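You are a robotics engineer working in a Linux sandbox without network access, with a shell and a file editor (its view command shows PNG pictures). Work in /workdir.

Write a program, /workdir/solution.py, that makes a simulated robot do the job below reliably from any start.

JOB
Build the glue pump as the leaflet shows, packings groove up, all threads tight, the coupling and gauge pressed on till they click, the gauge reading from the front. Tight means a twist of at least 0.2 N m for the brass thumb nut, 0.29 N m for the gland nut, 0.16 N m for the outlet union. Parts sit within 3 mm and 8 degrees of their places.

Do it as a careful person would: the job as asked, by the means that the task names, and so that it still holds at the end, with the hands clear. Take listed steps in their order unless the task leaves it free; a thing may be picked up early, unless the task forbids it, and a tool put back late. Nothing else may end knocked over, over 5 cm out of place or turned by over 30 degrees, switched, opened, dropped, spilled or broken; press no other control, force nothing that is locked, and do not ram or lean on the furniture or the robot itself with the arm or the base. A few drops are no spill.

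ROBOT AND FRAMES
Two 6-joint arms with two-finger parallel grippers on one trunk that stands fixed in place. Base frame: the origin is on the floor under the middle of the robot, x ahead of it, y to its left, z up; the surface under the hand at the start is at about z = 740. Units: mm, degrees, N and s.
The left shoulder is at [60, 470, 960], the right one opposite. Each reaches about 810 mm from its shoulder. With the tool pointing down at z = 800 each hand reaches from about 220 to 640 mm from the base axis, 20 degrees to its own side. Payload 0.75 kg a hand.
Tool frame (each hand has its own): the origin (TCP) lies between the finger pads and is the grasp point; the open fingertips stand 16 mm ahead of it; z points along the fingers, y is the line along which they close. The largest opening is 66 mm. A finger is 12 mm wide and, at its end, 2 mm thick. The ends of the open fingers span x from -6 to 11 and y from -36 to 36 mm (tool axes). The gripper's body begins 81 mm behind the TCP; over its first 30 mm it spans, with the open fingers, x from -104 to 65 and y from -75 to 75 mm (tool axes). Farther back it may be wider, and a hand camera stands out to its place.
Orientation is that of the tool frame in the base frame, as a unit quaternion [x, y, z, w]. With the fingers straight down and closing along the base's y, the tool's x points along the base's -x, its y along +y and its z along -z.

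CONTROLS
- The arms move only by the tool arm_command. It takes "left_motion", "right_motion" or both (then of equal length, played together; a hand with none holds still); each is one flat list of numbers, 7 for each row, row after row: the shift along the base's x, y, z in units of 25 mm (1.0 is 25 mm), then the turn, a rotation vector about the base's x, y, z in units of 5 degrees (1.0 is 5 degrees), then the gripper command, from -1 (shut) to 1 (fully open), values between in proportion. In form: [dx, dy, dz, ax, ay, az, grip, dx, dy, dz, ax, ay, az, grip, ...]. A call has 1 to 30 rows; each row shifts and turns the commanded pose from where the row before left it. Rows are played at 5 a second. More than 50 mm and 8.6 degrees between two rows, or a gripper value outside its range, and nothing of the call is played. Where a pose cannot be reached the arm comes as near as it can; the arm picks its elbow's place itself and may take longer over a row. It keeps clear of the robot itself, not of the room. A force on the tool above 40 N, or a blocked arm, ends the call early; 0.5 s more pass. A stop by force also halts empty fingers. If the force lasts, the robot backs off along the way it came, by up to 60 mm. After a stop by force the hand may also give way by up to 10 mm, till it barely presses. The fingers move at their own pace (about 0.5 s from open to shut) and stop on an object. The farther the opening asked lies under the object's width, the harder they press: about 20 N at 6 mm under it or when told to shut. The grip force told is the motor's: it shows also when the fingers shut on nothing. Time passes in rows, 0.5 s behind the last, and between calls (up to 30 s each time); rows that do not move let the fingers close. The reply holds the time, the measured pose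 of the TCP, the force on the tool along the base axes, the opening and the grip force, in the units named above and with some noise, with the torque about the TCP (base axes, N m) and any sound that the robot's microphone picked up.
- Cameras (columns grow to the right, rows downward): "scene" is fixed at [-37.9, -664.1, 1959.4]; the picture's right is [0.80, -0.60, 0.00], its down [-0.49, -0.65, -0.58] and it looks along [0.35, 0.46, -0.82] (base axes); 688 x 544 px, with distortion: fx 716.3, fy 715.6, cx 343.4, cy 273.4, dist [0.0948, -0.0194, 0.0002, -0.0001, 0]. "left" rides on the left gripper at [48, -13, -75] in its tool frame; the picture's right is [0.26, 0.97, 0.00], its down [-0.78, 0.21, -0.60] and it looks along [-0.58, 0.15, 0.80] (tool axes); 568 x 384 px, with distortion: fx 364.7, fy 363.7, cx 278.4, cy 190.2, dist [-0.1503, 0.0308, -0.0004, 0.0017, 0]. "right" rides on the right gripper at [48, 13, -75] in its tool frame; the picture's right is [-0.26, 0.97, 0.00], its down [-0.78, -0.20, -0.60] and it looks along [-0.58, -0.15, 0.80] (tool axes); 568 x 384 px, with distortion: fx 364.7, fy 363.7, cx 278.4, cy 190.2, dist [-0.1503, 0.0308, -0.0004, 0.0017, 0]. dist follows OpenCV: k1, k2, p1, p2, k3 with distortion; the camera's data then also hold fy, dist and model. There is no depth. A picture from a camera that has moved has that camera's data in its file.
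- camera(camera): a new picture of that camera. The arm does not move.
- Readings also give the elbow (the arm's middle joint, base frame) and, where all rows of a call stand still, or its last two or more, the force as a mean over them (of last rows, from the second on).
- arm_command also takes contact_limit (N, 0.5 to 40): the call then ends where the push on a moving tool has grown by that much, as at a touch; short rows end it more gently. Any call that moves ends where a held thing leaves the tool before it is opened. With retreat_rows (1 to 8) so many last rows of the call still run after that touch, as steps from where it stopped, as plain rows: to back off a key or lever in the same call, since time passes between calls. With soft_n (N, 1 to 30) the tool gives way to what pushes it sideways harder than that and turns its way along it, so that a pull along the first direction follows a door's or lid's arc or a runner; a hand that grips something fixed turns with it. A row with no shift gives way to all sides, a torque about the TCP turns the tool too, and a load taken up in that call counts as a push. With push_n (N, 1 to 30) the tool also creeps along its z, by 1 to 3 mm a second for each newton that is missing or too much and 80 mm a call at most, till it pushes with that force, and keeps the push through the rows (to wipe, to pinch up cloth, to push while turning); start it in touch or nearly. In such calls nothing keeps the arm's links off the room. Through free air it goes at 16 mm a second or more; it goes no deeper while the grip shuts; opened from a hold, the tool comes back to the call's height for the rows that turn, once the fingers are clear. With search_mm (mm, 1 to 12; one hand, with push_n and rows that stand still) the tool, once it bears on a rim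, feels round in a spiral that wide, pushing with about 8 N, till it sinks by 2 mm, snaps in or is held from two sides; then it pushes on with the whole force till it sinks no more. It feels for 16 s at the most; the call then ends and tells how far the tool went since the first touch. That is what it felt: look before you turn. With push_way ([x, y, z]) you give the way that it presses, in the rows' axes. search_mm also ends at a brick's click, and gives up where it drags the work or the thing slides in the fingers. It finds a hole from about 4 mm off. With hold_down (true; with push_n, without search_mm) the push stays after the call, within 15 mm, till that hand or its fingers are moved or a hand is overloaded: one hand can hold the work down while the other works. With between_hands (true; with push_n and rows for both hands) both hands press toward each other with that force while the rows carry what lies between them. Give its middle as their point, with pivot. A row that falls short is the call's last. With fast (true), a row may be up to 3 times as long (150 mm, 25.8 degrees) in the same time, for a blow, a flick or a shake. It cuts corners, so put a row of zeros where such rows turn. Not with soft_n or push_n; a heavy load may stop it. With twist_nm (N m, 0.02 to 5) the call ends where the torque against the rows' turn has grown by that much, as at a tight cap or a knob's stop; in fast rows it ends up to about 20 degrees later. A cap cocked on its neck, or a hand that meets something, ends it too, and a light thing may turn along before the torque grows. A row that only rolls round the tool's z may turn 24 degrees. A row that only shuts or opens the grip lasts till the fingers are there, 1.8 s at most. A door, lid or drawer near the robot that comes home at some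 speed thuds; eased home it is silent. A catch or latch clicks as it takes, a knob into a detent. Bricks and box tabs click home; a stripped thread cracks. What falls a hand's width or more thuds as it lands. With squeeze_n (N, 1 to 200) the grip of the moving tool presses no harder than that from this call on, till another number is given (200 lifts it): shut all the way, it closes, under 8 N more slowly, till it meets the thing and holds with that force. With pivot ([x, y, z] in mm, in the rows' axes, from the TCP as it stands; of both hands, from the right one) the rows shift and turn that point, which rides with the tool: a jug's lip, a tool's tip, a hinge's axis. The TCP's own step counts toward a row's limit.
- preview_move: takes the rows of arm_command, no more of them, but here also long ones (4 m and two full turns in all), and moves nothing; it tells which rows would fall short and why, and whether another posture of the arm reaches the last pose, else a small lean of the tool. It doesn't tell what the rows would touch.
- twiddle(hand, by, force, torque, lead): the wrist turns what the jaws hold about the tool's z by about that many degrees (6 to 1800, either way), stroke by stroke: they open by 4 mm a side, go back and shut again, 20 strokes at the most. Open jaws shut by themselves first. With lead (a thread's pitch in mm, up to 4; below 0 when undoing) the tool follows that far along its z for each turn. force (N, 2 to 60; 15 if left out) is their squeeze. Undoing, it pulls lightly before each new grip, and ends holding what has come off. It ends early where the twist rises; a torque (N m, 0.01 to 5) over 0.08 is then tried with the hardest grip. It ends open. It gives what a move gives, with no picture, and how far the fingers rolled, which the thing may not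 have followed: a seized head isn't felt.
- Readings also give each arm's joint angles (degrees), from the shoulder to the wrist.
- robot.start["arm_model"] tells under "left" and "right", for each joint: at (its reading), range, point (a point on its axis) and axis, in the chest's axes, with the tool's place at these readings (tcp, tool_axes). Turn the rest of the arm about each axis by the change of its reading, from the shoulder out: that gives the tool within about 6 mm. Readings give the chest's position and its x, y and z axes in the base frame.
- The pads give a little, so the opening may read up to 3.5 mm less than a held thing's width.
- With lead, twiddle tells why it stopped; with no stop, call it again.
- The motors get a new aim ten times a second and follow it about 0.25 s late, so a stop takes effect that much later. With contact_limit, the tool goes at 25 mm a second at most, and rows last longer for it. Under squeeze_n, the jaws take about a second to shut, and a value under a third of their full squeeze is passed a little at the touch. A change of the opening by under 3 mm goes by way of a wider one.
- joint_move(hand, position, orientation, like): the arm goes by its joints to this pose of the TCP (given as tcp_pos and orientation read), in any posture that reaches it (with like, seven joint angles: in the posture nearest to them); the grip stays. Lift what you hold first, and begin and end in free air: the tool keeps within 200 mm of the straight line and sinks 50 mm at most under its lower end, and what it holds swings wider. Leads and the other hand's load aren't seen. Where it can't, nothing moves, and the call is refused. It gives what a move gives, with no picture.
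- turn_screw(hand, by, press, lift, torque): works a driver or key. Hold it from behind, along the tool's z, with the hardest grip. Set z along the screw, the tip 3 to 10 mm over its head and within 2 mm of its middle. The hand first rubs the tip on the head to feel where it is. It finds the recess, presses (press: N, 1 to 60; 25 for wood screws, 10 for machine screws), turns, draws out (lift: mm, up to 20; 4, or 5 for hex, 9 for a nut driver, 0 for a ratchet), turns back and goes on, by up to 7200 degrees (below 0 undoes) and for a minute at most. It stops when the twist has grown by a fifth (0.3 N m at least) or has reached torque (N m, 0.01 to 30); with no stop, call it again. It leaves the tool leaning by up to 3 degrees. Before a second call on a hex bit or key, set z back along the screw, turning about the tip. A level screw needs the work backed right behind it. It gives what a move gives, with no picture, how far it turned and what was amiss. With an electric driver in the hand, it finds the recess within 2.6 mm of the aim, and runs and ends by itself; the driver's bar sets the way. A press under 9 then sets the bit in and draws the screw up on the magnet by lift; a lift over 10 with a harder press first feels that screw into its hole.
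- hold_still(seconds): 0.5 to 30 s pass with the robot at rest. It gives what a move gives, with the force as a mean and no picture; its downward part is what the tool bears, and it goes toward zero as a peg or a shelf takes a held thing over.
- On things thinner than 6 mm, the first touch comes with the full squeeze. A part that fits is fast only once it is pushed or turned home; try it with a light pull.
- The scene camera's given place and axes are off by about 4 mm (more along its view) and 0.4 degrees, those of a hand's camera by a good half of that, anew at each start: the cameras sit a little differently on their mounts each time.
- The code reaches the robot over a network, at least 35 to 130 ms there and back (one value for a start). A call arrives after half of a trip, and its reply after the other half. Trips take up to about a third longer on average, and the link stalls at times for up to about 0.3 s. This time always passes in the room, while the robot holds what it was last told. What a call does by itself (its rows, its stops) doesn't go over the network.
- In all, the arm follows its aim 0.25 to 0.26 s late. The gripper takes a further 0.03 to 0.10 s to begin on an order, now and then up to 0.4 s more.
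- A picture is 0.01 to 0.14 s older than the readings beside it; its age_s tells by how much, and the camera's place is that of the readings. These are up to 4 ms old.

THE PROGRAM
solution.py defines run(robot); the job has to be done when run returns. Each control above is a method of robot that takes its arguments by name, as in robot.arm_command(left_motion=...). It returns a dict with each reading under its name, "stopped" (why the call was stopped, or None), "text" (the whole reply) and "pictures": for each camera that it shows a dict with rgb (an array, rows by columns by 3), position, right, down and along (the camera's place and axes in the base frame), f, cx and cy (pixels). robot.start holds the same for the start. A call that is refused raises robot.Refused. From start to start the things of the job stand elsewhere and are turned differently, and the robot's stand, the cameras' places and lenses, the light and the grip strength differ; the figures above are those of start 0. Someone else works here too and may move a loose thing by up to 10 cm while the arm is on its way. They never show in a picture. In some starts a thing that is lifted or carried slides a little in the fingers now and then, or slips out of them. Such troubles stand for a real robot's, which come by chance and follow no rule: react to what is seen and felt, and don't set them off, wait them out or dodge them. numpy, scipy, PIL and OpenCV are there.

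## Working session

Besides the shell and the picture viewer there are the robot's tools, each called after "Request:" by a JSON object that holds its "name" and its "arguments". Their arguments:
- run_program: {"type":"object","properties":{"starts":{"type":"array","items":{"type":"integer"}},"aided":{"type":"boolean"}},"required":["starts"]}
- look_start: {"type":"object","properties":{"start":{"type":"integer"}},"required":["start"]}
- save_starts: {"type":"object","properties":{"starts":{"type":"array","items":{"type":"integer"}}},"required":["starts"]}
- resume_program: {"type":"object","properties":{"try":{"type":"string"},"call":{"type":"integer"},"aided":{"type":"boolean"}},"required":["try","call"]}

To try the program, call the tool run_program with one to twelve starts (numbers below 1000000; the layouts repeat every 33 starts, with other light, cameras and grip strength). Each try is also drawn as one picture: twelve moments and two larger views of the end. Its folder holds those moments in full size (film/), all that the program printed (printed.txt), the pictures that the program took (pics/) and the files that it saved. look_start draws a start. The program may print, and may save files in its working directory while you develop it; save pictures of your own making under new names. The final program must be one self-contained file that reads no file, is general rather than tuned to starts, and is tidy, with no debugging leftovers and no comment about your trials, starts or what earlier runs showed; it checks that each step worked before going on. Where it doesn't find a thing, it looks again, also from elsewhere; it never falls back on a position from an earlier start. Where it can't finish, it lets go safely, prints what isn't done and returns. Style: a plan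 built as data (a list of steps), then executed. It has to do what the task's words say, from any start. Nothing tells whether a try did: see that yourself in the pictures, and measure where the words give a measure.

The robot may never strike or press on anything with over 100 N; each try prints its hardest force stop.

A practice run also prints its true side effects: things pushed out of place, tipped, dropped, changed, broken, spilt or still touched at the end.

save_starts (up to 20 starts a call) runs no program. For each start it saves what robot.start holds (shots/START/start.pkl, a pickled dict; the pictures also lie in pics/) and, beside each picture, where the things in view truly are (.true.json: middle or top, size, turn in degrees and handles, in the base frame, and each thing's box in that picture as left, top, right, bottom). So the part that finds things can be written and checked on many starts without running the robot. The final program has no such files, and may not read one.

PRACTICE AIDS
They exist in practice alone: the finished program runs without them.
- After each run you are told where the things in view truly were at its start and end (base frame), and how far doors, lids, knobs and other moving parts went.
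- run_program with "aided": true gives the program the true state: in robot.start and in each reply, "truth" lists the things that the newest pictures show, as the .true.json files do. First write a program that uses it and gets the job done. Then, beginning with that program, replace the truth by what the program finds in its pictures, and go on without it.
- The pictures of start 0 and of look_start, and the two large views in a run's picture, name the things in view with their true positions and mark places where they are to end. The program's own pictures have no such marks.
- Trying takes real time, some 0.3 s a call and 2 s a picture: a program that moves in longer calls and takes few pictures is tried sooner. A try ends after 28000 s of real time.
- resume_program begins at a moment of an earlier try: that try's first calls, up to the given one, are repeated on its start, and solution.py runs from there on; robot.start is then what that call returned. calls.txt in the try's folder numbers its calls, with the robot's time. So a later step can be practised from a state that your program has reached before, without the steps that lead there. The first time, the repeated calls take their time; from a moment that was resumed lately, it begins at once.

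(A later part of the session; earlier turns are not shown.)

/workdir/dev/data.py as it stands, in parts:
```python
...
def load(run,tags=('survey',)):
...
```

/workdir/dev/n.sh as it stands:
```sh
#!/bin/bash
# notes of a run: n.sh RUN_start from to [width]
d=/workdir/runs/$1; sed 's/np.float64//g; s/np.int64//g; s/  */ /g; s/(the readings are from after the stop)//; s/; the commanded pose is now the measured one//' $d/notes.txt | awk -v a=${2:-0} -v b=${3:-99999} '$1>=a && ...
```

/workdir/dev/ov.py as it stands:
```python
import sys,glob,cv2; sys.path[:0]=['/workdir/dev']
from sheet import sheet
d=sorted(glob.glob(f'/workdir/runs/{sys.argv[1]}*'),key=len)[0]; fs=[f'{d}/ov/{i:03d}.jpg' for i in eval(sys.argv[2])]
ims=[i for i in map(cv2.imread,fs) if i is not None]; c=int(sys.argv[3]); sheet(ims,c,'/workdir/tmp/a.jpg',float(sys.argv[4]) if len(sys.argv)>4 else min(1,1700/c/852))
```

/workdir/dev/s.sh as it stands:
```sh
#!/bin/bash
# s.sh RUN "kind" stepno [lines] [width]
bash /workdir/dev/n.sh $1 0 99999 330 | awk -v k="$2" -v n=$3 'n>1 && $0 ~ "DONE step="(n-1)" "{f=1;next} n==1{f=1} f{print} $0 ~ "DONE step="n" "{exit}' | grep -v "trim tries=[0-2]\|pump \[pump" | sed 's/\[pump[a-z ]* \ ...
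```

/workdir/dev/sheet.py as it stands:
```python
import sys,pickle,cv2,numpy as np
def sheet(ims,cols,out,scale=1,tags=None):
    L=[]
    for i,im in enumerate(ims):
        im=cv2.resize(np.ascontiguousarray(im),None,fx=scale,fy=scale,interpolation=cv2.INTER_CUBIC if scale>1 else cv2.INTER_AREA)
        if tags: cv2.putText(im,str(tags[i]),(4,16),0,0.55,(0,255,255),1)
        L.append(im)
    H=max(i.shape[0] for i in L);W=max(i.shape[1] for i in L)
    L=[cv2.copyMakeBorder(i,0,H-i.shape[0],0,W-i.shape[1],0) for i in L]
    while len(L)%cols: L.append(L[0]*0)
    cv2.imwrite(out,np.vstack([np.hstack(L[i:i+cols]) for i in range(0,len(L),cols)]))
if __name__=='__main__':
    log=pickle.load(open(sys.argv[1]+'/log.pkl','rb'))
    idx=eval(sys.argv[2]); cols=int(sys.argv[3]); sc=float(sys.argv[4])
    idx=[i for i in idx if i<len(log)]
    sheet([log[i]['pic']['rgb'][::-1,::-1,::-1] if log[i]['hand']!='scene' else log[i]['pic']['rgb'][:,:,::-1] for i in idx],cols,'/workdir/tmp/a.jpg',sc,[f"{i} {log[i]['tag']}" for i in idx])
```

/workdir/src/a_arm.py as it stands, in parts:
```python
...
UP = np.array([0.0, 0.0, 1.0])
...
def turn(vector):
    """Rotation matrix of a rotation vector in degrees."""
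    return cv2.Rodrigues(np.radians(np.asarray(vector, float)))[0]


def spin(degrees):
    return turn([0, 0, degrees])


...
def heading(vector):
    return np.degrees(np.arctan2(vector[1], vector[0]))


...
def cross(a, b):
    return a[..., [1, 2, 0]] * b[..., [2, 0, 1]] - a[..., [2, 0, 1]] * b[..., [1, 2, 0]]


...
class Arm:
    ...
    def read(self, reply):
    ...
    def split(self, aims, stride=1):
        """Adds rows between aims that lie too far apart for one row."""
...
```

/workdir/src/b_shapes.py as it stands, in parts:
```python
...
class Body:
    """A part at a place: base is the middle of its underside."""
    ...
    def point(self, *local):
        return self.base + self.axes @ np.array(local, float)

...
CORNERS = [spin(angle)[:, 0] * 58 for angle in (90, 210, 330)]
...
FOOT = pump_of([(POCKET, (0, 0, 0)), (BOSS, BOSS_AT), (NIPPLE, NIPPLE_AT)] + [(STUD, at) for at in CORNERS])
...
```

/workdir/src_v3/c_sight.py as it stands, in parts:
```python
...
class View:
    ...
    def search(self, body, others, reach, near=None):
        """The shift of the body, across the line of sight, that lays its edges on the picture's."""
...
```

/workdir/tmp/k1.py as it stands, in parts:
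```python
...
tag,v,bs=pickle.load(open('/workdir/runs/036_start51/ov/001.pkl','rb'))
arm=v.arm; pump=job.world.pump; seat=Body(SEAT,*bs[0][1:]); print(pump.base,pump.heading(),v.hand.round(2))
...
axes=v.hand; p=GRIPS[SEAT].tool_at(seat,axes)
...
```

```bash
cd /workdir; for s in 4 9 26; do echo "=== $s"; bash dev/s.sh 036_start$s x 7 200 150 | grep -v "descend\|trim" | head -48; done
```

```text
=== 4
311 plan kind=top casting arm=left lean=0 cost=0.62 relay=None
313 pick s0.60 v0.95 moved=[ 0.4 -0.1 -0.0] yaw=-267.06 tilt=0.00 truth=casting(545,445,21 t0 y-27) #39
319 grip opening=35.00 force=23.60 miss=[-1.1 -0.1 -0.4]
322 held s0.48 v0.54 moved=[0.3 0.4 0.8] tilt=[ 0.0 -0.7 0.3] #40
325 hover d=[ 0.2 -0.3 3.6] F=[-10.5 8.2 -3.6] op=34.60
326 sunk d=[ 0.8 0.3 -6.4] F=[-7.3 6.3 -0.9] op=34.60
330 hover d=[ 0.4 -0.4 1.4] F=[-7.6 5.6 -1.9] op=34.60
331 sunk d=[ 0.9 -0.1 -1.0] F=[-10.2 8.7 3.5] op=34.60
333 wiggled d=[ 0.5 0.4 -2.5] F=[-1.4 2.1 7.8] op=34.60
335 wiggled d=[ -0.6 -0.1 -10.2] F=[ 2.9 -3.0 1.2] op=35.00
336 down d=[ 1.6 -0.8 9.4] F=[10.9 -8.4 3.5] op=35.00
337 push d=[ 1.9 -1.2 8.4] F=[-10.2 9.1 9.2] op=35.00
339 wiggled d=[-0.2 -0.3 4.0] F=[-9.6 8.6 2.2] op=35.00
340 TROUBLE why=it did not go right down
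344 held s0.53 v0.53 moved=[ 0.6 -0.2 -2.2] tilt=[ 0.4 1.4 -0.5] #42
352 hover d=[ 0.1 0.1 -2.6] F=[0.8 0.5 0.6] op=35.00
353 sunk d=[ 1.6 -1.1 -3.0] F=[ 3.5 -2.7 3.2] op=35.00
355 wiggled d=[ -0.6 -0.1 -13.9] F=[ 2.5 -3.6 1.8] op=35.00
359 hover d=[ 0.2 -0.5 1.8] F=[ 3.3 -2.9 3.2] op=35.00
360 sunk d=[-1.0 0.6 -5.0] F=[-5.1 5.0 0.3] op=35.00
361 down d=[ 0.1 -0.2 -0.9] F=[ 7.9 -5.8 11.5] op=35.00
362 push d=[ 0.3 -0.3 -1.1] F=[-7.2 8.2 13.9] op=35.00
368 inspect s0.62 v0.88 Ps0.00 d=[ 0.3 -0.6 0.3] tilt=0.49 =casting(436,169,111 t0 y-90) #45
368 DONE step=7 clock=707.30
=== 9
219 plan kind=top casting arm=left lean=29 cost=40.01 relay=None
220 TROUBLE why=the left arm was stopped: it fell short
221 plan kind=top casting arm=left lean=29 cost=42.30 relay=None
224 pick s0.66 v1.00 moved=[0.2 0.4 0.0] yaw=20.84 tilt=0.00 truth=casting(655,318,21 t0 y22) #33
229 grip opening=34.90 force=32.90 miss=[-0.1 0.5 0.6]
232 held s0.58 v0.65 moved=[-0.8 -0.7 -0.1] tilt=[-0.1 -0.0 -0.9] #34
241 hover d=[ 0.7 -0.2 4.0] F=[-8.1 4.6 0.2] op=34.90
242 sunk d=[ 2.6 0.4 -3.6] F=[-1.4 1.8 3.5] op=34.90
252 hover d=[0.5 0.2 0.3] F=[-8.4 5.9 4.3] op=34.40
253 sunk d=[ 1.1 -0.7 -1.0] F=[-1.5 0.3 8.4] op=34.40
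255 wiggled d=[-0.0 0.5 -2.3] F=[-5.8 3.1 7.5] op=34.40
257 wiggled d=[-0.1 -0.1 -3.0] F=[-5.9 0.8 7.8] op=34.40
259 wiggled d=[ 0.7 -0.2 -4.0] F=[ 0.7 -1.2 6.9] op=34.40
260 down d=[ 3.9 -5.4 15.9] F=[ 2.9 -0.5 20.3] op=34.40
261 push d=[ 4.0 -5.4 15.7] F=[-14.1 6.9 12.8] op=34.40
263 wiggled d=[ 2.4 -3.7 15.5] F=[ 3.2 -4.0 11.3] op=34.60
264 TROUBLE why=it did not go right down
268 held s0.18 v0.75 moved=[-6.0 1.3 2.2] tilt=[-0.3 -1.8 0.4] #36
268 TROUBLE why=its place is not to be seen
274 plan kind=top casting arm=left lean=22 cost=27.09 relay=None
277 pick s0.45 v1.00 moved=[-0.9 2.1 0.0] yaw=39.73 tilt=0.00 truth=casting(636,411,21 t0 y47) #38
290 grip opening=34.40 force=33.10 miss=[-0.9 -0.5 -0.5]
293 held s0.50 v0.58 moved=[-1.1 0.2 0.0] tilt=[ 0.2 0.2 -0.2] #39
299 hover d=[ 0.1 -0.2 2.5] F=[-2.0 1.9 2.1] op=34.40
300 sunk d=[ 0.5 -0.3 -4.7] F=[-3.7 3.1 1.9] op=34.40
304 hover d=[ 0.1 -0.8 2.6] F=[ 3.3 -4.0 4.3] op=34.40
305 sunk d=[-0.2 -0.2 -1.5] F=[-11.8 12.4 3.4] op=34.40
307 wiggled d=[ 0.4 -0.2 -2.3] F=[ 2.5 -1.7 9.1] op=34.40
309 wiggled d=[ 0.8 -1.3 -4.3] F=[-4.9 5.7 2.0] op=34.60
310 down d=[ 7.6 -4.0 14.4] F=[ 6.5 -5.7 18.2] op=35.10
311 push d=[ 7.3 -4.2 14.3] F=[-9.6 12.2 7.3] op=35.10
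313 wiggled d=[ 5.1 -4.8 14.5] F=[3.1 0.5 8.5] op=34.70
314 TROUBLE why=it did not go right down
318 held s0.22 v0.61 moved=[-5.2 1.0 2.6] tilt=[0.1 0.3 0.2] #41
322 hover d=[-0.1 -0.5 2.9] F=[ 1.3 -2.1 3.4] op=34.60
323 sunk d=[-0.1 -0.8 -2.0] F=[ 2.2 -3.2 5.3] op=34.60
325 wiggled d=[ -1.7 0.9 -12.4] F=[-2.7 4.0 -1.5] op=34.60
327 hover d=[ 0.8 -0.7 4.3] F=[-1.1 0.1 3.2] op=34.60
328 sunk d=[ 0.2 0.7 -2.0] F=[ 2.0 -2.9 6.4] op=34.40
330 wiggled d=[ 0.0 0.0 -5.9] F=[ 4.8 -3.9 8.2] op=34.40
331 down d=[ 6.0 -5.2 15.9] F=[ 5.3 -5.3 19.9] op=34.40
332 push d=[ 5.6 -5.3 15.7] F=[-1.0 3.6 10.1] op=34.40
334 wiggled d=[ 3.5 -5.4 15.7] F=[0.3 4.3 6.0] op=34.40
335 TROUBLE why=it did not go right down
339 held s0.24 v0.58 moved=[-5.2 0.9 1.4] tilt=[-0.4 -0.9 -0.9] #43
350 hover d=[-0.5 -0.4 -1.6] F=[-4.1 4.0 -0.2] op=34.40
351 sunk d=[ 1.3 -1.5 -1.5] F=[-3.4 2.0 3.0] op=34.40
353 wiggled d=[ -1.6 1.4 -11.1] F=[ 1.3 -2.2 3.4] op=34.40
=== 26
199 plan kind=top casting arm=left lean=15 cost=10.79 relay=None
201 pick s0.63 v0.97 moved=[-0.3 0.1 -0.0] yaw=-193.28 tilt=0.00 truth=casting(610,377,21 t0 y47) #33
207 grip opening=34.90 force=32.80 miss=[ 0.5 1.0 -0.4]
210 held s0.61 v0.53 moved=[-0.6 0.1 0.9] tilt=[ 0.2 -0.2 0.2] #34
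213 hover d=[-0.1 -0.1 2.8] F=[-2.2 0.4 3.0] op=34.90
214 sunk d=[-0.5 0.3 -6.2] F=[-5.8 4.5 1.0] op=34.90
224 hover d=[ 1.3 -0.2 1.4] F=[-5.1 5.1 0.2] op=34.90
225 sunk d=[ 2.1 -1.2 -0.3] F=[ 1.6 -0.8 5.3] op=34.90
227 wiggled d=[ 0.4 -2.1 -2.4] F=[-1.3 2.5 3.5] op=34.60
229 wiggled d=[ 0.1 -1.4 -3.7] F=[-6.2 5.5 2.4] op=34.90
230 down d=[ 5.4 -4.1 14.5] F=[ 8.4 -7.6 16.6] op=35.50
231 push d=[ 5.3 -4.1 14.4] F=[-6.7 8.2 8.2] op=35.50
233 wiggled d=[ 4.0 -5.0 14.3] F=[ 3.3 -2.3 7.2] op=35.30
234 TROUBLE why=it did not go right down
238 held s0.32 v0.52 moved=[-0.1 -0.2 -0.7] tilt=[-0.2 0.4 -0.3] #36
249 hover d=[-0.0 1.6 -0.7] F=[-8.0 8.7 -0.7] op=34.40
250 sunk d=[ 1.2 0.1 -2.5] F=[-4.0 4.0 1.8] op=34.40
252 wiggled d=[ -0.3 0.6 -12.9] F=[-0.8 1.9 -0.1] op=34.40
256 hover d=[ 0.5 -0.9 3.4] F=[-8.6 7.8 2.7] op=34.40
257 sunk d=[-0.3 -0.8 -1.0] F=[-11.2 10.9 7.0] op=34.40
259 wiggled d=[-0.2 0.0 -1.8] F=[-7.1 5.2 5.4] op=34.40
261 wiggled d=[-0.5 0.1 -2.9] F=[-7.1 7.4 4.2] op=34.40
263 wiggled d=[ 0.2 -0.5 -4.3] F=[-7.0 5.5 3.7] op=34.40
264 down d=[ 5.5 -4.7 18.9] F=[ 6.4 -7.2 21.0] op=34.40
265 push d=[ 5.2 -4.6 19.0] F=[-9.0 8.5 6.2] op=34.40
267 wiggled d=[ 3.0 -1.8 17.9] F=[-6.2 7.0 5.2] op=34.40
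268 TROUBLE why=it did not go right down
272 held s0.26 v0.53 moved=[-4.8 1.0 -0.3] tilt=[ 0.4 -1.5 1.1] #38
276 hover d=[0.5 0.0 2.8] F=[-1.8 1.7 1.7] op=34.40
277 sunk d=[-1.0 1.6 -7.2] F=[-8.4 8.6 -1.4] op=34.40
287 hover d=[1.0 0.4 0.3] F=[-3.8 2.4 1.3] op=34.40
288 sunk d=[ 1.9 -0.6 -1.7] F=[ 0.1 -0.1 2.9] op=34.40
290 wiggled d=[-0.0 -0.1 -7.1] F=[ 7.6 -6.9 10.3] op=34.40
291 down d=[ 4.9 -3.6 18.0] F=[ 4.6 -5.5 22.1] op=34.40
292 push d=[ 4.9 -3.8 18.1] F=[-13.3 11.5 7.3] op=34.40
294 wiggled d=[ 2.4 -1.3 18.1] F=[-4.2 3.2 9.3] op=34.40
295 TROUBLE why=it did not go right down
301 plan kind=top casting arm=left lean=15 cost=17.23 relay=None
304 pick s0.43 v1.00 moved=[ 0.3 0.3 -0.0] yaw=-201.19 tilt=0.00 truth=casting(596,401,21 t0 y45) #40
310 grip opening=34.40 force=33.00 miss=[0.2 0.3 0.3]
313 held s0.54 v0.53 moved=[-0.6 0.2 0.7] tilt=[0.3 0.0 0.2] #41
316 hover d=[ 0.0 -0.0 3.2] F=[-6.9 6.5 -0.3] op=34.40
317 sunk d=[-0.5 0.5 -6.1] F=[-5.1 3.5 2.0] op=34.40
327 hover d=[ 0.9 -0.6 0.8] F=[ 5.6 -6.0 5.5] op=34.40
328 sunk d=[ 1.4 -0.8 -0.5] F=[ 1.2 -1.5 6.2] op=34.40
330 wiggled d=[ 0.8 -0.7 -1.2] F=[-6.5 5.7 3.6] op=34.40
332 wiggled d=[ 0.1 -0.4 -2.6] F=[1.4 0.1 7.5] op=34.40
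334 wiggled d=[ 0.6 -0.4 -3.9] F=[-9.2 7.8 2.8] op=34.40
```

```bash
cd /workdir; python3 dev/ov.py 036_start26 "[33,34,35,36,37,38,41,42,43]" 3; bash dev/s.sh 036_start26 x 7 200 170 | grep -v "descend\|trim" | tail -42;  bash dev/n.sh 036_start26 199 400 200 | grep " pump \[" | cut -c1-200
```

```text
332 wiggled d=[ 0.1 -0.4 -2.6] F=[1.4 0.1 7.5] op=34.40
334 wiggled d=[ 0.6 -0.4 -3.9] F=[-9.2 7.8 2.8] op=34.40
335 down d=[ 6.3 -4.4 18.5] F=[ 7.2 -5.6 19.8] op=34.40
336 push d=[ 6.0 -4.4 18.7] F=[-9.8 10.1 5.9] op=34.40
338 wiggled d=[ 2.7 -3.1 17.6] F=[ 0.1 -1.0 7.3] op=34.40
339 TROUBLE why=it did not go right down
343 held s0.25 v0.53 moved=[-2.7 2.5 0.5] tilt=[-0.9 1.2 -0.3] #43
351 hover d=[ 0.1 -0.1 0.3] F=[-5.4 4.9 0.3] op=34.40
352 sunk d=[ 1.7 0.1 -3.3] F=[-8.5 7.2 -1.8] op=34.40
354 wiggled d=[ -1.3 1.1 -13.6] F=[-5.0 5.8 -2.2] op=34.40
357 hover d=[ 0.4 -0.6 3.9] F=[ 2.3 -1.9 3.9] op=34.40
358 sunk d=[-1.5 1.5 -6.4] F=[-7.8 7.6 2.1] op=34.40
359 down d=[ 4.4 -3.1 17.1] F=[ 5.4 -6.2 20.7] op=34.40
360 push d=[ 4.3 -3.2 17.1] F=[ 7.6 -7.8 16.2] op=34.40
362 wiggled d=[ 1.7 -0.5 17.1] F=[1.2 0.2 9.8] op=34.40
363 TROUBLE why=it did not go right down
367 held s0.26 v0.52 moved=[-2.7 2.3 -0.0] tilt=[-0.7 1.0 -0.4] #45
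371 hover d=[0.1 0.0 1.7] F=[-10.2 8.8 -2.0] op=34.40
372 sunk d=[-0.1 0.1 -5.0] F=[-7.6 6.0 -1.2] op=34.40
378 hover d=[0.3 0.2 1.6] F=[-8.1 8.5 0.3] op=34.40
379 sunk d=[ 0.9 -0.3 -2.5] F=[ 1.4 -0.2 3.8] op=34.40
381 wiggled d=[ 0.2 0.0 -8.0] F=[0.6 0.9 5.6] op=34.40
382 down d=[ 5.1 -3.7 16.7] F=[ 3.1 -4.4 20.7] op=34.40
383 push d=[ 5.1 -3.7 16.8] F=[-6.2 4.1 10.6] op=34.40
385 wiggled d=[ 3.0 -1.0 16.6] F=[-5.2 5.2 7.9] op=34.40
386 TROUBLE why=it did not go right down
392 plan kind=top casting arm=left lean=15 cost=14.70 relay=None
394 pick s0.42 v0.99 moved=[-1.7 0.3 -0.0] yaw=-171.41 tilt=0.00 truth=casting(590,454,21 t0 y75) #47
399 grip opening=35.50 force=32.80 miss=[-1.5 0.8 -2.6]
402 held s0.44 v0.71 moved=[-1.1 -0.1 0.8] tilt=[-0.0 -0.3 0.2] #48
413 hover d=[ 0.5 1.6 -2.6] F=[-7.0 6.1 -1.5] op=35.50
414 sunk d=[ 1.0 0.8 -2.4] F=[-5.1 4.8 -0.2] op=35.50
416 wiggled d=[ -1.7 0.5 -15.9] F=[-0.8 0.7 0.7] op=35.50
426 hover d=[ 0.6 -0.3 0.8] F=[ 3.3 -3.6 2.3] op=35.50
427 sunk d=[ 1.1 -0.7 0.3] F=[-7.5 8.0 1.4] op=35.50
429 wiggled d=[ 1.3 -0.0 -2.3] F=[ 2.3 -1.4 9.3] op=35.30
431 wiggled d=[ -2.1 0.1 -12.8] F=[-4.2 2.5 0.3] op=34.60
432 down d=[ 0.2 -1.0 9.0] F=[ 10.2 -11.3 1.5] op=34.60
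433 push d=[ 1.2 -0.9 6.6] F=[-5.1 2.1 13.1] op=34.90
435 wiggled d=[-1.5 -0.4 -2.8] F=[ 0.7 -1.2 4.9] op=34.40
441 inspect s0.65 v0.94 Ps0.00 d=[-0.1 -0.2 0.3] tilt=0.23 =casting(451,117,111 t0 y45) #51
441 DONE step=7 clock=837.60
199 pump [pump foot [465.4 105.4 738.0] s0.55 v0.63] [piston [466.1 106.0 800.0] s0.00 v0.00] whole=0.53 local=[-0.0 -0.3 0.1] moved=[-0.7 -0.6 -0.5] yaw=-0.14 #31
210 pump [pump foot [467.6 105.8 738.9] s0.48 v0.23] [top casting [457.8 64.3 915.5] s0.00 v0.00] whole=0.48 local=[ 0.0 -0.0 -0.0] moved=[2.3 0.4 0.9] yaw=1.25 #35
238 pump [pump foot [466.3 106.6 739.7] s0.53 v0.23] [top casting [459.0 65.9 916.7] s0.00 v0.00] whole=0.56 local=[-0.0 0.1 -0.0] moved=[-1.3 0.9 0.8] yaw=-1.00 #37
272 pump [pump foot [467.2 106.0 739.0] s0.53 v0.23] [top casting [457.7 67.0 916.8] s0.00 v0.00] whole=0.52 local=[-0.0 -0.0 -0.0] moved=[ 0.9 -0.6 -0.7] yaw=0.57 #39
313 pump [pump foot [467.2 106.5 738.8] s0.58 v0.23] [top casting [458.0 66.5 913.4] s0.00 v0.00] whole=0.59 local=[ 0.0 -0.0 -0.0] moved=[ 0.0 0.5 -0.2] yaw=-0.31 #42
343 pump [pump foot [467.2 106.7 738.8] s0.50 v0.22] [top casting [458.3 67.2 916.1] s0.00 v0.00] whole=0.52 local=[ 0.1 0.0 -0.0] moved=[0.0 0.2 0.0] yaw=-0.01 #44
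367 pump [pump foot [467.5 106.2 739.2] s0.49 v0.21] [top casting [457.5 68.9 915.9] s0.00 v0.00] whole=0.50 local=[ 0.1 -0.0 -0.0] moved=[ 0.2 -0.5 0.4] yaw=0.21 #46
```

View /workdir/tmp/a.jpg

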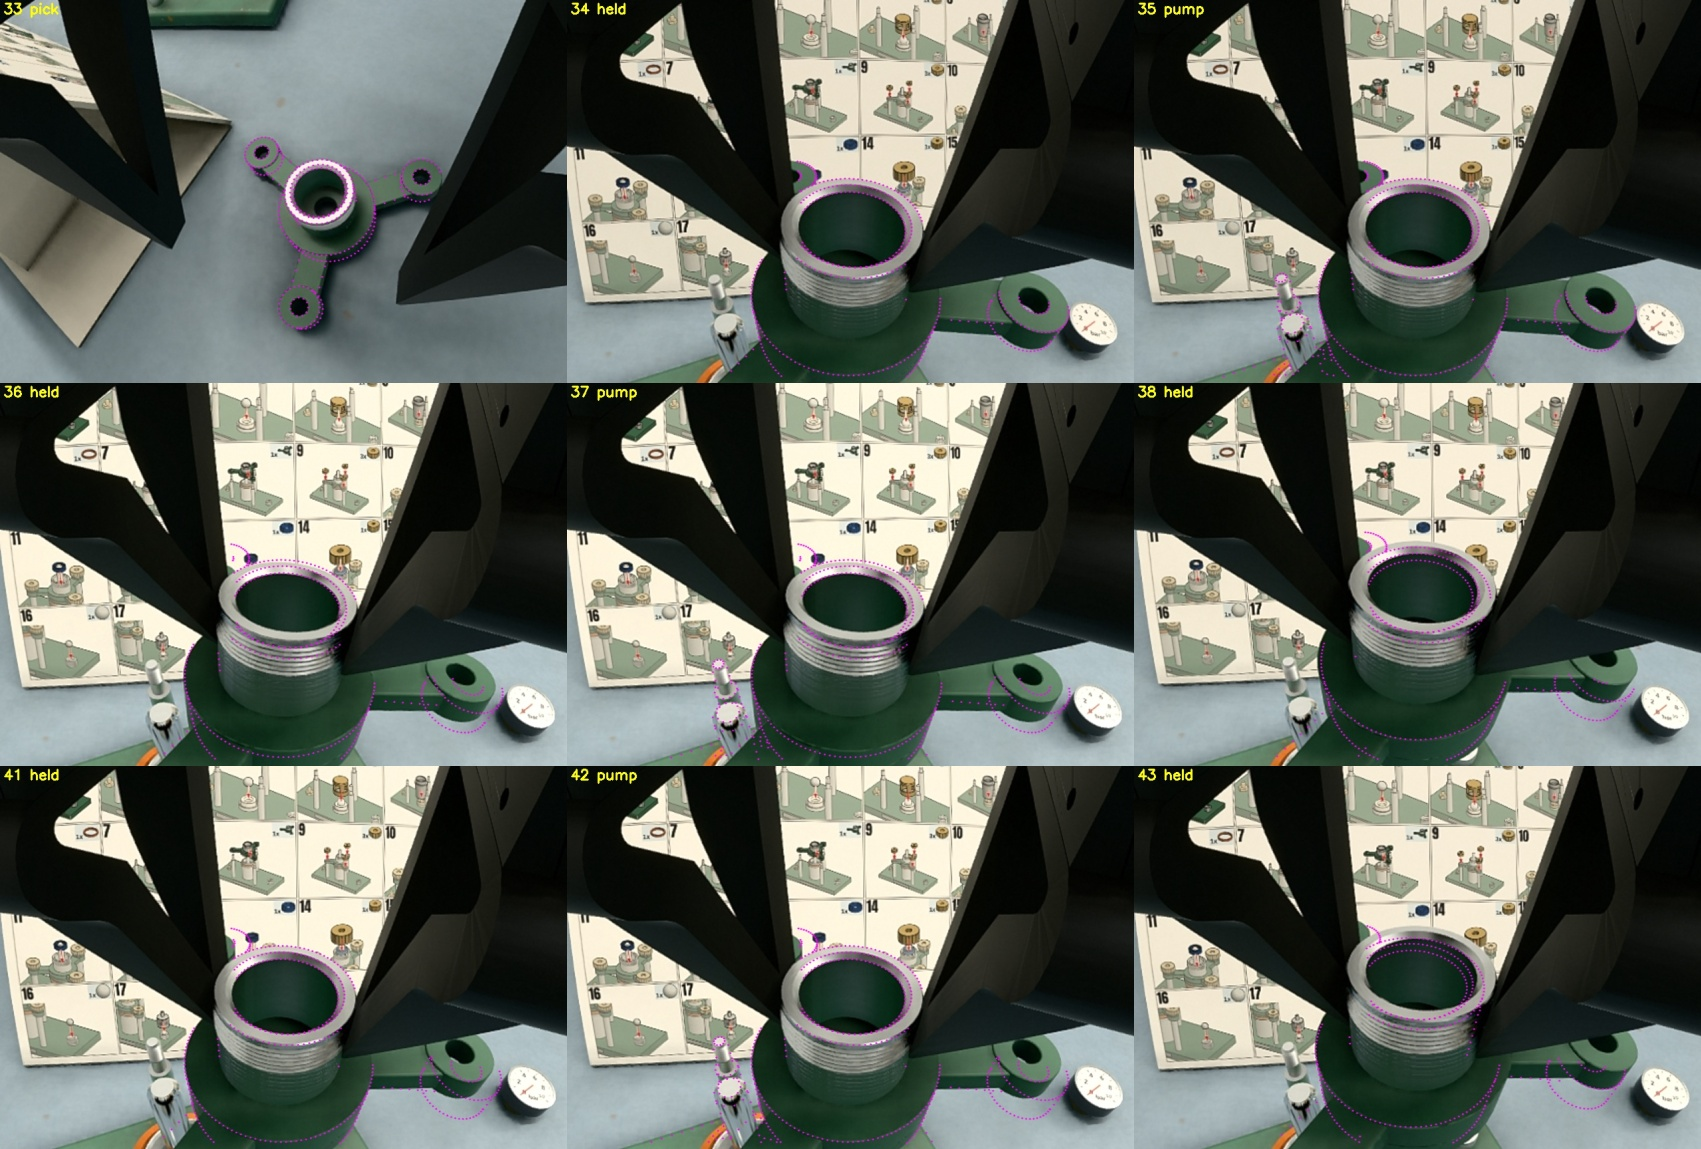

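```bash
cd /workdir; for s in 1 4 6 9 11 16 26 31 35 57 60; do echo "=== $s"; bash dev/s.sh 036_start$s x 5 200 150 | grep  "plan.*None\|held\|hover\|sunk\|wiggled\|inspect\|TROUBLE" ; done
```

```text
=== 1
197 plan kind=gasket arm=left lean=0 cost=0.56 relay=None
207 held s0.66 v0.50 moved=[ 0.2 0.2 -1.2] tilt=[-1.0 -0.2 -0.1] #24
209 hover d=[ 1.4 -0.9 5.6] F=[-15.4 14.9 1.4] op=5.30
210 sunk d=[ 2.0 -0.8 -2.4] F=[-7.7 7.0 4.1] op=5.50
212 wiggled d=[ 3.2 0.2 -4.0] F=[ 9.2 -7.6 12.0] op=5.90
214 wiggled d=[ 1.3 -0.2 -4.4] F=[ 0.3 0.2 10.8] op=6.00
220 inspect s0.45 v0.69 Ps0.00 d=[0.7 0.3 0.6] tilt=2.81 =gasket(433,97,93 t16 y-137) #27
=== 4
240 plan kind=gasket arm=left lean=0 cost=0.54 relay=None
257 held s0.63 v0.48 moved=[-3.5 0.1 0.2] tilt=[-0.5 -0.7 0.0] #30
268 hover d=[ 0.2 -0.3 3.4] F=[-5.6 5.0 3.1] op=4.60
269 sunk d=[ 0.6 0.0 -1.9] F=[-8.3 7.0 3.6] op=4.60
271 wiggled d=[ 1.7 1.7 -3.1] F=[ 7.7 -5.1 8.8] op=4.60
273 wiggled d=[ 1.6 -0.1 -4.1] F=[-1.5 3.1 9.0] op=4.20
279 inspect s0.44 v0.67 Ps0.00 d=[0.4 0.3 0.5] tilt=2.59 =gasket(422,169,93 t16 y-113) #33
=== 6
152 plan kind=gasket arm=left lean=0 cost=4.24 relay=None
163 held s0.59 v0.48 moved=[-0.9 -0.0 0.1] tilt=[-0.9 0.2 0.1] #22
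171 hover d=[ 0.2 -0.5 3.3] F=[-12.8 13.7 1.5] op=4.90
172 sunk d=[ 1.1 -1.1 -1.3] F=[-0.9 0.6 5.9] op=4.90
174 wiggled d=[ 0.5 0.4 -3.7] F=[-4.6 4.6 5.3] op=5.40
176 wiggled d=[ 1.1 -0.9 -5.3] F=[-11.1 12.2 4.8] op=5.80
182 inspect s0.35 v0.63 Ps0.00 d=[-0.2 -0.6 -2.5] tilt=3.07 =gasket(456,77,95 t20 y-122) #25
=== 9
160 plan kind=gasket arm=left lean=0 cost=0.37 relay=None
172 held s0.65 v0.47 moved=[-0.7 -0.5 -0.5] tilt=[-1.0 -0.3 -0.1] #24
181 hover d=[ 0.1 -0.3 -0.2] F=[-15.4 13.1 0.0] op=5.00
182 sunk d=[ 1.1 -0.6 -0.9] F=[-3.5 3.3 5.7] op=5.00
184 wiggled d=[ 1.7 1.2 -4.3] F=[ 9.3 -5.7 11.1] op=5.60
189 inspect s0.39 v0.61 Ps0.00 d=[ 0.5 -0.3 -0.7] tilt=1.01 =gasket(432,140,96 t24 y74) #27
=== 11
182 plan kind=gasket arm=left lean=8 cost=8.06 relay=None
193 held s0.48 v0.46 moved=[-1.9 0.5 -0.6] tilt=[-0.8 1.7 1.2] #24
201 hover d=[ 0.5 -0.7 3.8] F=[-2.7 2.1 2.6] op=3.80
202 sunk d=[-0.7 0.1 -5.0] F=[-11.7 9.2 0.7] op=3.80
204 wiggled d=[ 1.6 0.6 -5.4] F=[ 3.5 -1.6 9.6] op=3.80
209 inspect s0.47 v0.69 Ps0.00 d=[ 0.4 -0.2 2.8] tilt=0.59 =gasket(472,86,93 t13 y-161) #27
=== 16
263 plan kind=gasket arm=right lean=22 cost=21.11 relay=None
276 held s0.18 v0.49 moved=[-4.7 1.4 1.3] tilt=[-0.4 -0.8 1.6] #29
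283 hover d=[0.2 0.5 2.5] F=[-12.9 -13.8 1.9] op=5.10
284 sunk d=[ 1.7 0.8 -1.2] F=[3.6 2.3 6.5] op=5.10
286 wiggled d=[ 0.1 2.0 -6.1] F=[7.1 6.3 7.5] op=5.40
292 inspect s0.46 v0.54 Ps0.00 d=[-0.8 0.0 -2.1] tilt=5.50 =gasket(502,-38,96 t22 y-159) #32
=== 26
150 plan kind=gasket arm=left lean=0 cost=2.39 relay=None
159 held s0.73 v0.44 moved=[-3.0 0.0 0.1] tilt=[-0.9 0.1 0.1] #24
163 hover d=[ 0.8 -0.5 3.5] F=[-13.0 11.9 1.4] op=3.40
164 sunk d=[ 1.8 -1.2 -1.5] F=[-7.4 6.7 5.5] op=3.40
166 wiggled d=[ 2.3 -0.4 -2.9] F=[11.4 -9.9 10.9] op=3.40
168 wiggled d=[ 0.6 -0.7 -4.3] F=[ 3.4 -1.8 8.9] op=3.40
174 inspect s0.46 v0.68 Ps0.00 d=[ 0.6 -0.6 2.9] tilt=0.95 =gasket(462,106,93 t16 y-117) #27
=== 31
164 plan kind=gasket arm=left lean=22 cost=24.09 relay=None
174 held s0.50 v0.52 moved=[-1.8 0.8 -0.0] tilt=[-0.3 2.0 1.3] #22
178 hover d=[ 0.9 -0.4 3.4] F=[ 0.9 -1.1 4.5] op=5.00
179 sunk d=[ 0.1 0.5 -1.1] F=[-2.0 3.3 7.0] op=5.00
181 wiggled d=[ 1.7 2.3 -3.4] F=[-0.7 1.0 7.1] op=5.30
183 wiggled d=[-0.2 1.0 -4.8] F=[ 0.3 0.6 10.1] op=5.30
190 inspect s0.40 v0.66 Ps0.00 d=[-0.5 -0.3 1.8] tilt=1.74 =gasket(468,14,93 t16 y-1) #25
=== 35
169 plan kind=gasket arm=left lean=0 cost=0.72 relay=None
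179 held s0.61 v0.46 moved=[-0.2 -0.1 0.6] tilt=[-0.4 0.1 -0.0] #22
183 hover d=[ 0.9 -0.5 3.4] F=[-6.3 5.9 2.8] op=3.50
184 sunk d=[ 0.8 -0.4 -2.1] F=[-6.4 5.3 4.8] op=3.50
186 wiggled d=[ 1.7 1.0 -4.4] F=[0.7 0.3 9.9] op=3.90
192 inspect s0.48 v0.68 Ps0.00 d=[0.6 0.7 0.6] tilt=1.84 =gasket(421,142,93 t15 y-79) #25
=== 57
189 plan kind=gasket arm=left lean=8 cost=7.35 relay=None
198 held s0.57 v0.51 moved=[-1.2 0.4 -0.5] tilt=[-0.8 -1.1 0.9] #33
209 hover d=[ 0.9 -0.5 3.8] F=[-19.2 13.8 -0.7] op=5.50
210 sunk d=[ 2.7 -0.9 -0.4] F=[ 3.3 -3.4 5.2] op=5.50
212 wiggled d=[ 2.2 0.8 -4.6] F=[-3.8 4.6 7.6] op=5.90
218 inspect s0.45 v0.71 Ps0.00 d=[0.6 0.3 2.9] tilt=0.89 =gasket(500,100,94 t18 y-137) #36
=== 60
164 plan kind=gasket arm=left lean=0 cost=0.71 relay=None
176 TROUBLE why=the left fingers are shut on nothing
178 plan kind=gasket arm=left lean=0 cost=2.42 relay=None
187 TROUBLE why=the left arm was stopped: stopped in row 3 (left hand): the held thing left the tool
192 plan kind=gasket arm=left lean=8 cost=3.99 relay=None
200 TROUBLE why=the left fingers are shut on nothing
202 plan kind=gasket arm=left lean=0 cost=4.66 relay=None
219 held s0.52 v0.47 moved=[-1.7 -1.5 0.7] tilt=[-0.9 -2.2 -0.3] #29
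230 hover d=[0.6 0.3 2.3] F=[-3.2 4.2 3.4] op=3.40
231 sunk d=[ 1.4 -0.6 -1.4] F=[0.9 0.4 7.4] op=3.40
233 wiggled d=[ 0.9 1.9 -2.3] F=[-1.5 2.5 11.6] op=3.40
235 wiggled d=[-1.7 0.4 -6.2] F=[-6.0 6.4 6.2] op=3.40
241 inspect s0.62 v0.68 Ps0.00 d=[-0.1 -0.6 0.8] tilt=2.40 =gasket(359,111,86 t0 y134) #32
```

```bash
cd /workdir; for s in 1 4; do echo "=== $s"; bash dev/s.sh 036_start$s x 1 200 150 | grep -v "descend\|trim" ; done; echo == 11; bash dev/s.sh 036_start11 x 4 200 150 | grep -v "descend\|trim"; echo == 57;  bash dev/s.sh 036_start57 x 2 200 150 | grep -v "descend\|trim"
```

```text
=== 1
45 survey views=20 found=20 wall=695.00
45 plan kind=valve seat arm=left lean=-12 cost=19.55 relay=None
47 pick s0.78 v1.00 moved=[ 0.5 0.3 -0.0] yaw=-0.00 tilt=0.00 truth=seat(612,517,8 t0 y-138) #1
54 grip opening=28.20 force=24.80 miss=[-2.1 0.1 -2.9]
57 held s0.74 v0.84 moved=[1.3 0.2 0.4] tilt=[ 0.5 -0.6 0.9] #2
67 hover d=[ 0.3 0.4 -3.0] F=[ 5.5 -2.0 0.6] op=28.20
68 sunk d=[ 0.2 0.5 -3.1] F=[ 5.4 -3.1 4.8] op=28.20
69 down d=[ 1.2 -0.2 3.2] F=[-13.2 18.2 3.6] op=28.20
70 push d=[ 1.2 -0.2 3.1] F=[2.0 0.8 9.1] op=28.20
72 wiggled d=[ 0.5 -0.0 3.1] F=[-0.6 2.5 8.4] op=28.20
73 TROUBLE why=it did not go right down
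77 held s0.74 v0.84 moved=[-0.1 -0.1 0.1] tilt=[ 0.2 -0.1 0.4] #4
83 hover d=[ 0.1 -0.1 1.3] F=[ 0.4 -0.4 2.0] op=28.20
84 sunk d=[ 0.3 1.0 -3.1] F=[-12.3 18.1 3.7] op=28.20
85 down d=[1.4 0.0 3.2] F=[-17.0 20.9 6.2] op=28.20
86 push d=[1.4 0.0 3.0] F=[ 6.7 -8.8 13.8] op=28.20
88 wiggled d=[0.5 0.2 3.1] F=[-1.6 4.3 8.0] op=28.20
94 inspect s0.73 v0.85 Ps0.00 d=[-0.2 0.0 -0.8] tilt=1.28 =seat(432,97,28 t0 y-111) #7
94 DONE step=1 clock=170.90
=== 4
45 survey views=20 found=20 wall=740.00
45 plan kind=valve seat arm=left lean=-12 cost=8.61 relay=None
47 pick s0.79 v1.00 moved=[-0.4 -0.3 -0.0] yaw=-0.00 tilt=0.00 truth=seat(399,594,8 t0 y173) #1
55 grip opening=28.90 force=24.10 miss=[-0.1 -0.1 -0.6]
58 held s0.66 v0.82 moved=[ 0.2 0.4 -0.4] tilt=[-0.1 -0.6 -0.3] #2
62 hover d=[-0.3 -0.0 -0.2] F=[-0.4 1.4 3.4] op=28.90
63 sunk d=[-0.2 0.0 -1.7] F=[14.8 -9.4 10.5] op=28.90
65 wiggled d=[-0.2 -0.4 -1.9] F=[-4.4 3.3 11.2] op=28.90
67 wiggled d=[-0.2 -0.2 -1.9] F=[-6.1 2.4 9.0] op=28.90
69 wiggled d=[ 0.1 -0.4 -2.1] F=[-3.5 0.4 12.9] op=28.90
69 TROUBLE why=it did not go on
73 held s0.68 v0.82 moved=[-0.3 0.0 -0.1] tilt=[-0.0 -1.6 -0.0] #4
80 hover d=[ 0.0 0.0 -0.0] F=[-1.7 2.1 2.6] op=28.90
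81 sunk d=[ 0.2 -0.2 -0.5] F=[ 4.2 -4.2 8.0] op=28.90
83 wiggled d=[ 0.4 -0.1 -0.6] F=[-15.9 12.4 10.3] op=28.90
85 wiggled d=[ 0.5 -0.8 -0.7] F=[10.1 -7.2 11.3] op=28.90
87 wiggled d=[ 0.7 -0.3 -0.6] F=[-13.2 8.2 10.2] op=28.90
87 TROUBLE why=it did not go on
91 held s0.68 v0.82 moved=[ 0.3 -0.0 0.1] tilt=[0.1 1.2 0.2] #6
98 hover d=[-0.4 0.3 -0.3] F=[ 3.4 -3.7 3.3] op=28.90
99 sunk d=[-0.0 0.3 -0.9] F=[-4.2 2.9 8.0] op=28.90
101 wiggled d=[ 0.1 0.2 -1.1] F=[ 9.7 -7.6 11.8] op=28.90
103 wiggled d=[ 0.5 -0.3 -1.2] F=[ 9.3 -7.7 13.9] op=28.90
105 wiggled d=[-0.2 -0.7 -1.1] F=[-1.9 0.5 9.3] op=28.90
105 TROUBLE why=it did not go on
112 plan kind=valve seat arm=left lean=-12 cost=12.00 relay=None
114 pick s0.81 v1.00 moved=[ 0.5 -0.1 -0.0] yaw=-20.00 tilt=0.00 truth=seat(448,609,8 t0 y154) #8
117 grip opening=28.10 force=24.50 miss=[-3.0 -1.0 0.4]
121 held s0.71 v0.84 moved=[1.0 0.3 2.3] tilt=[0.0 0.8 0.0] #9
124 hover d=[ 0.9 -0.5 3.2] F=[-5.6 4.3 3.8] op=28.10
125 sunk d=[-1.3 0.2 -3.2] F=[-7.9 5.3 5.1] op=28.10
126 down d=[-0.7 -0.1 1.5] F=[11.5 -9.0 9.3] op=28.10
127 push d=[-0.5 -0.1 1.5] F=[-3.0 2.0 16.1] op=28.10
133 inspect s0.81 v0.88 Ps0.00 d=[ 0.0 0.5 -0.2] tilt=1.09 =seat(421,170,28 t0 y-106) #12
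133 DONE step=1 clock=269.00
== 11
126 plan kind=cylinder arm=left lean=15 cost=8.85 relay=None
128 pick s0.72 v1.00 moved=[-0.7 1.1 0.0] yaw=0.00 tilt=0.00 truth=cylinder(285,105,38 t0 y-71) #16
134 grip opening=42.90 force=32.90 miss=[-0.2 0.4 0.1]
137 held s0.60 v0.68 moved=[ 0.4 0.4 -0.8] tilt=[-0.1 0.9 0.2] #17
145 hover d=[ 0.9 -0.5 2.9] F=[-6.6 7.0 -0.4] op=42.90
146 sunk d=[ 0.5 -1.3 -2.4] F=[-2.7 1.8 1.2] op=42.90
148 wiggled d=[ 0.4 0.5 -12.9] F=[-5.1 6.5 -0.8] op=42.90
149 down d=[ 2.6 -1.2 4.0] F=[ 6.5 -5.3 7.1] op=42.90
150 push d=[ 2.8 -1.3 3.9] F=[-1.2 2.3 7.2] op=42.90
152 wiggled d=[ 2.3 -1.2 3.7] F=[-1.1 2.6 7.0] op=42.90
153 TROUBLE why=it did not go right down
157 held s0.33 v0.66 moved=[ 4.2 -1.1 -1.9] tilt=[ 0.1 0.2 -0.3] #19
169 hover d=[-0.1 1.2 0.7] F=[-5.2 5.6 -0.4] op=42.90
170 sunk d=[ 1.2 0.2 -2.3] F=[-7.0 7.3 -0.4] op=42.90
172 wiggled d=[ -2.1 0.8 -14.3] F=[-9.8 9.6 -1.6] op=42.90
173 down d=[ 1.5 -1.0 4.6] F=[ 5.9 -5.0 12.8] op=42.90
174 push d=[ 1.8 -1.3 4.7] F=[-3.9 3.7 11.8] op=42.90
176 wiggled d=[0.7 0.8 4.2] F=[-0.6 1.7 10.9] op=42.90
182 inspect s0.85 v1.00 Ps0.00 d=[-1.5 0.5 -0.6] tilt=0.34 =cylinder(472,86,58 t0 y-56) #22
182 DONE step=4 clock=345.20
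== 57
79 plan kind=large ball arm=left lean=8 cost=10.94 relay=None
82 pick s0.53 v1.00 moved=[0.7 0.5 0.0] yaw=-0.01 tilt=0.00 truth=ball(328,27,9 t0 y100) #6
86 grip opening=17.20 force=32.90 miss=[-0.7 1.7 -1.5]
89 held s0.34 v0.64 moved=[ 3.8 -1.8 -0.5] tilt=[0.0 0.0 0.0] #7
95 laid d=[ 0.1 -0.3 1.7] F=[-13.6 10.9 12.5] op=17.20
100 inspect s0.24 v1.00 Ps0.00 d=[-0.1 0.1 2.7] tilt=0.38 = #10
103 inspect s0.27 v1.00 Ps0.00 d=[0.1 0.2 2.0] tilt=0.21 = #12
105 inspect s0.19 v1.00 Ps0.00 d=[-0.1 -0.1 1.3] tilt=0.19 = #14
105 TROUBLE why=it is not in its place
108 search s0.12 v1.00 [large ball [558.6 30.1 760.0] s0.17 v1.00] ev=[-5, -4] #15
110 search s0.52 v1.00 [large ball [558.2 158.3 740.0] s0.16 v1.00] [large ball [569.4 -10.9 740.0] s0.27 v1.00] [large ball [273.4 -64.4 740.0] s0.74
110 plan kind=large ball arm=left lean=-12 cost=27.51 relay=None
113 pick s0.49 v1.00 moved=[3.1 0.9 0.0] yaw=0.09 tilt=0.00 truth=ball(278,-65,9 t37 y-170) #17
119 grip opening=17.20 force=32.90 miss=[-0.4 1.4 -0.1]
122 held s0.34 v0.71 moved=[ 0.5 -2.2 0.3] tilt=[0.0 0.0 0.0] #18
125 laid d=[ 1.3 -0.6 0.1] F=[-10.9 9.1 4.0] op=17.20
130 inspect s0.61 v1.00 Ps0.00 d=[-0.2 -0.0 0.2] tilt=0.41 =ball(498,100,40 t41 y-144) #21
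130 DONE step=2 clock=241.90
```

```bash
cd /workdir; cat tmp/k1.py; cat > tmp/k2.py <<'E'
import sys,glob,pickle,re; sys.path[:0]=['/workdir/dev','/workdir/src']
import lab; from f_job import *
for d in sorted(glob.glob('runs/036_*')):
    L=open(d+'/notes.txt').read().split('\n'); last=None
    for i,l in enumerate(L):
        if 'DONE step=1 ' in l: break
        m=re.search(r'held \[valve.*#(\d+)',l)
        if m:
            n=int(m.group(1)); _,v,b=pickle.load(open(f'{d}/ov/{n:03d}.pkl','rb')); _,_,p=pickle.load(open(f'{d}/ov/{n+1:03d}.pkl','rb'))
            held=(b[0][1]-v.at)@v.hand; hax=v.hand.T@b[0][2]; axes=turn(np.degrees(cross(v.hand@hax[:,2],UP)))@v.hand
            pump=Body(FOOT,p[0][1],spin(Body(FOOT,p[0][1],p[0][2]).heading()))
            lev=26; z=None
            for k in L[i+1:]:
                if 'TROUBLE' in k or 'inspect' in k: break
                if ' down ' in k: lev=20
                mm=re.search(r'(sunk|wiggled|push|down) d=\[([^\]]*)\]',k)
                if mm: dd=np.array(mm.group(2).split(),float); z=lev
            pos=pump.point(0,0,z)+dd-axes@held
            print(d[5:],v.arm.name,'lean %.0f'%np.degrees(np.arcsin(-axes[2,0])),'h=%.1f'%(z+dd[2]),'TROUBLE' if 'TROUBLE' in k else 'ok     ',*[(pump.point(x,y,121)-pos)@axes for x,y,_ in CORNERS])
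E
python3 tmp/k2.py
```

```text
import sys,pickle; sys.path[:0]=['/workdir/dev','/workdir/src']
import lab; from f_job import *
import lab
class R: start=None
n,job=lab.U(open('/workdir/runs/036_start51/cp_1.pkl','rb')).load()
tag,v,bs=pickle.load(open('/workdir/runs/036_start51/ov/001.pkl','rb'))
arm=v.arm; pump=job.world.pump; seat=Body(SEAT,*bs[0][1:]); print(pump.base,pump.heading(),v.hand.round(2))
pump=v.fit(Body(FOOT,pump.base,pump.axes),reach=6,doubt=(3,3,2,.01,.01,1)); print(pump.base,pump.support)
axes=v.hand; p=GRIPS[SEAT].tool_at(seat,axes)
for up in 0,13:
  for c in CORNERS:
    print(up,((pump.point(*c[:2],121)-p-up*UP)@axes).round(1))
print(arm.solve(p,axes))Traceback (most recent call last):
  File "/workdir/tmp/k2.py", line 18, in <module>
    pos=pump.point(0,0,z)+dd-axes@held
                          ^^
NameError: name 'dd' is not defined. Did you mean: 'd'?
```

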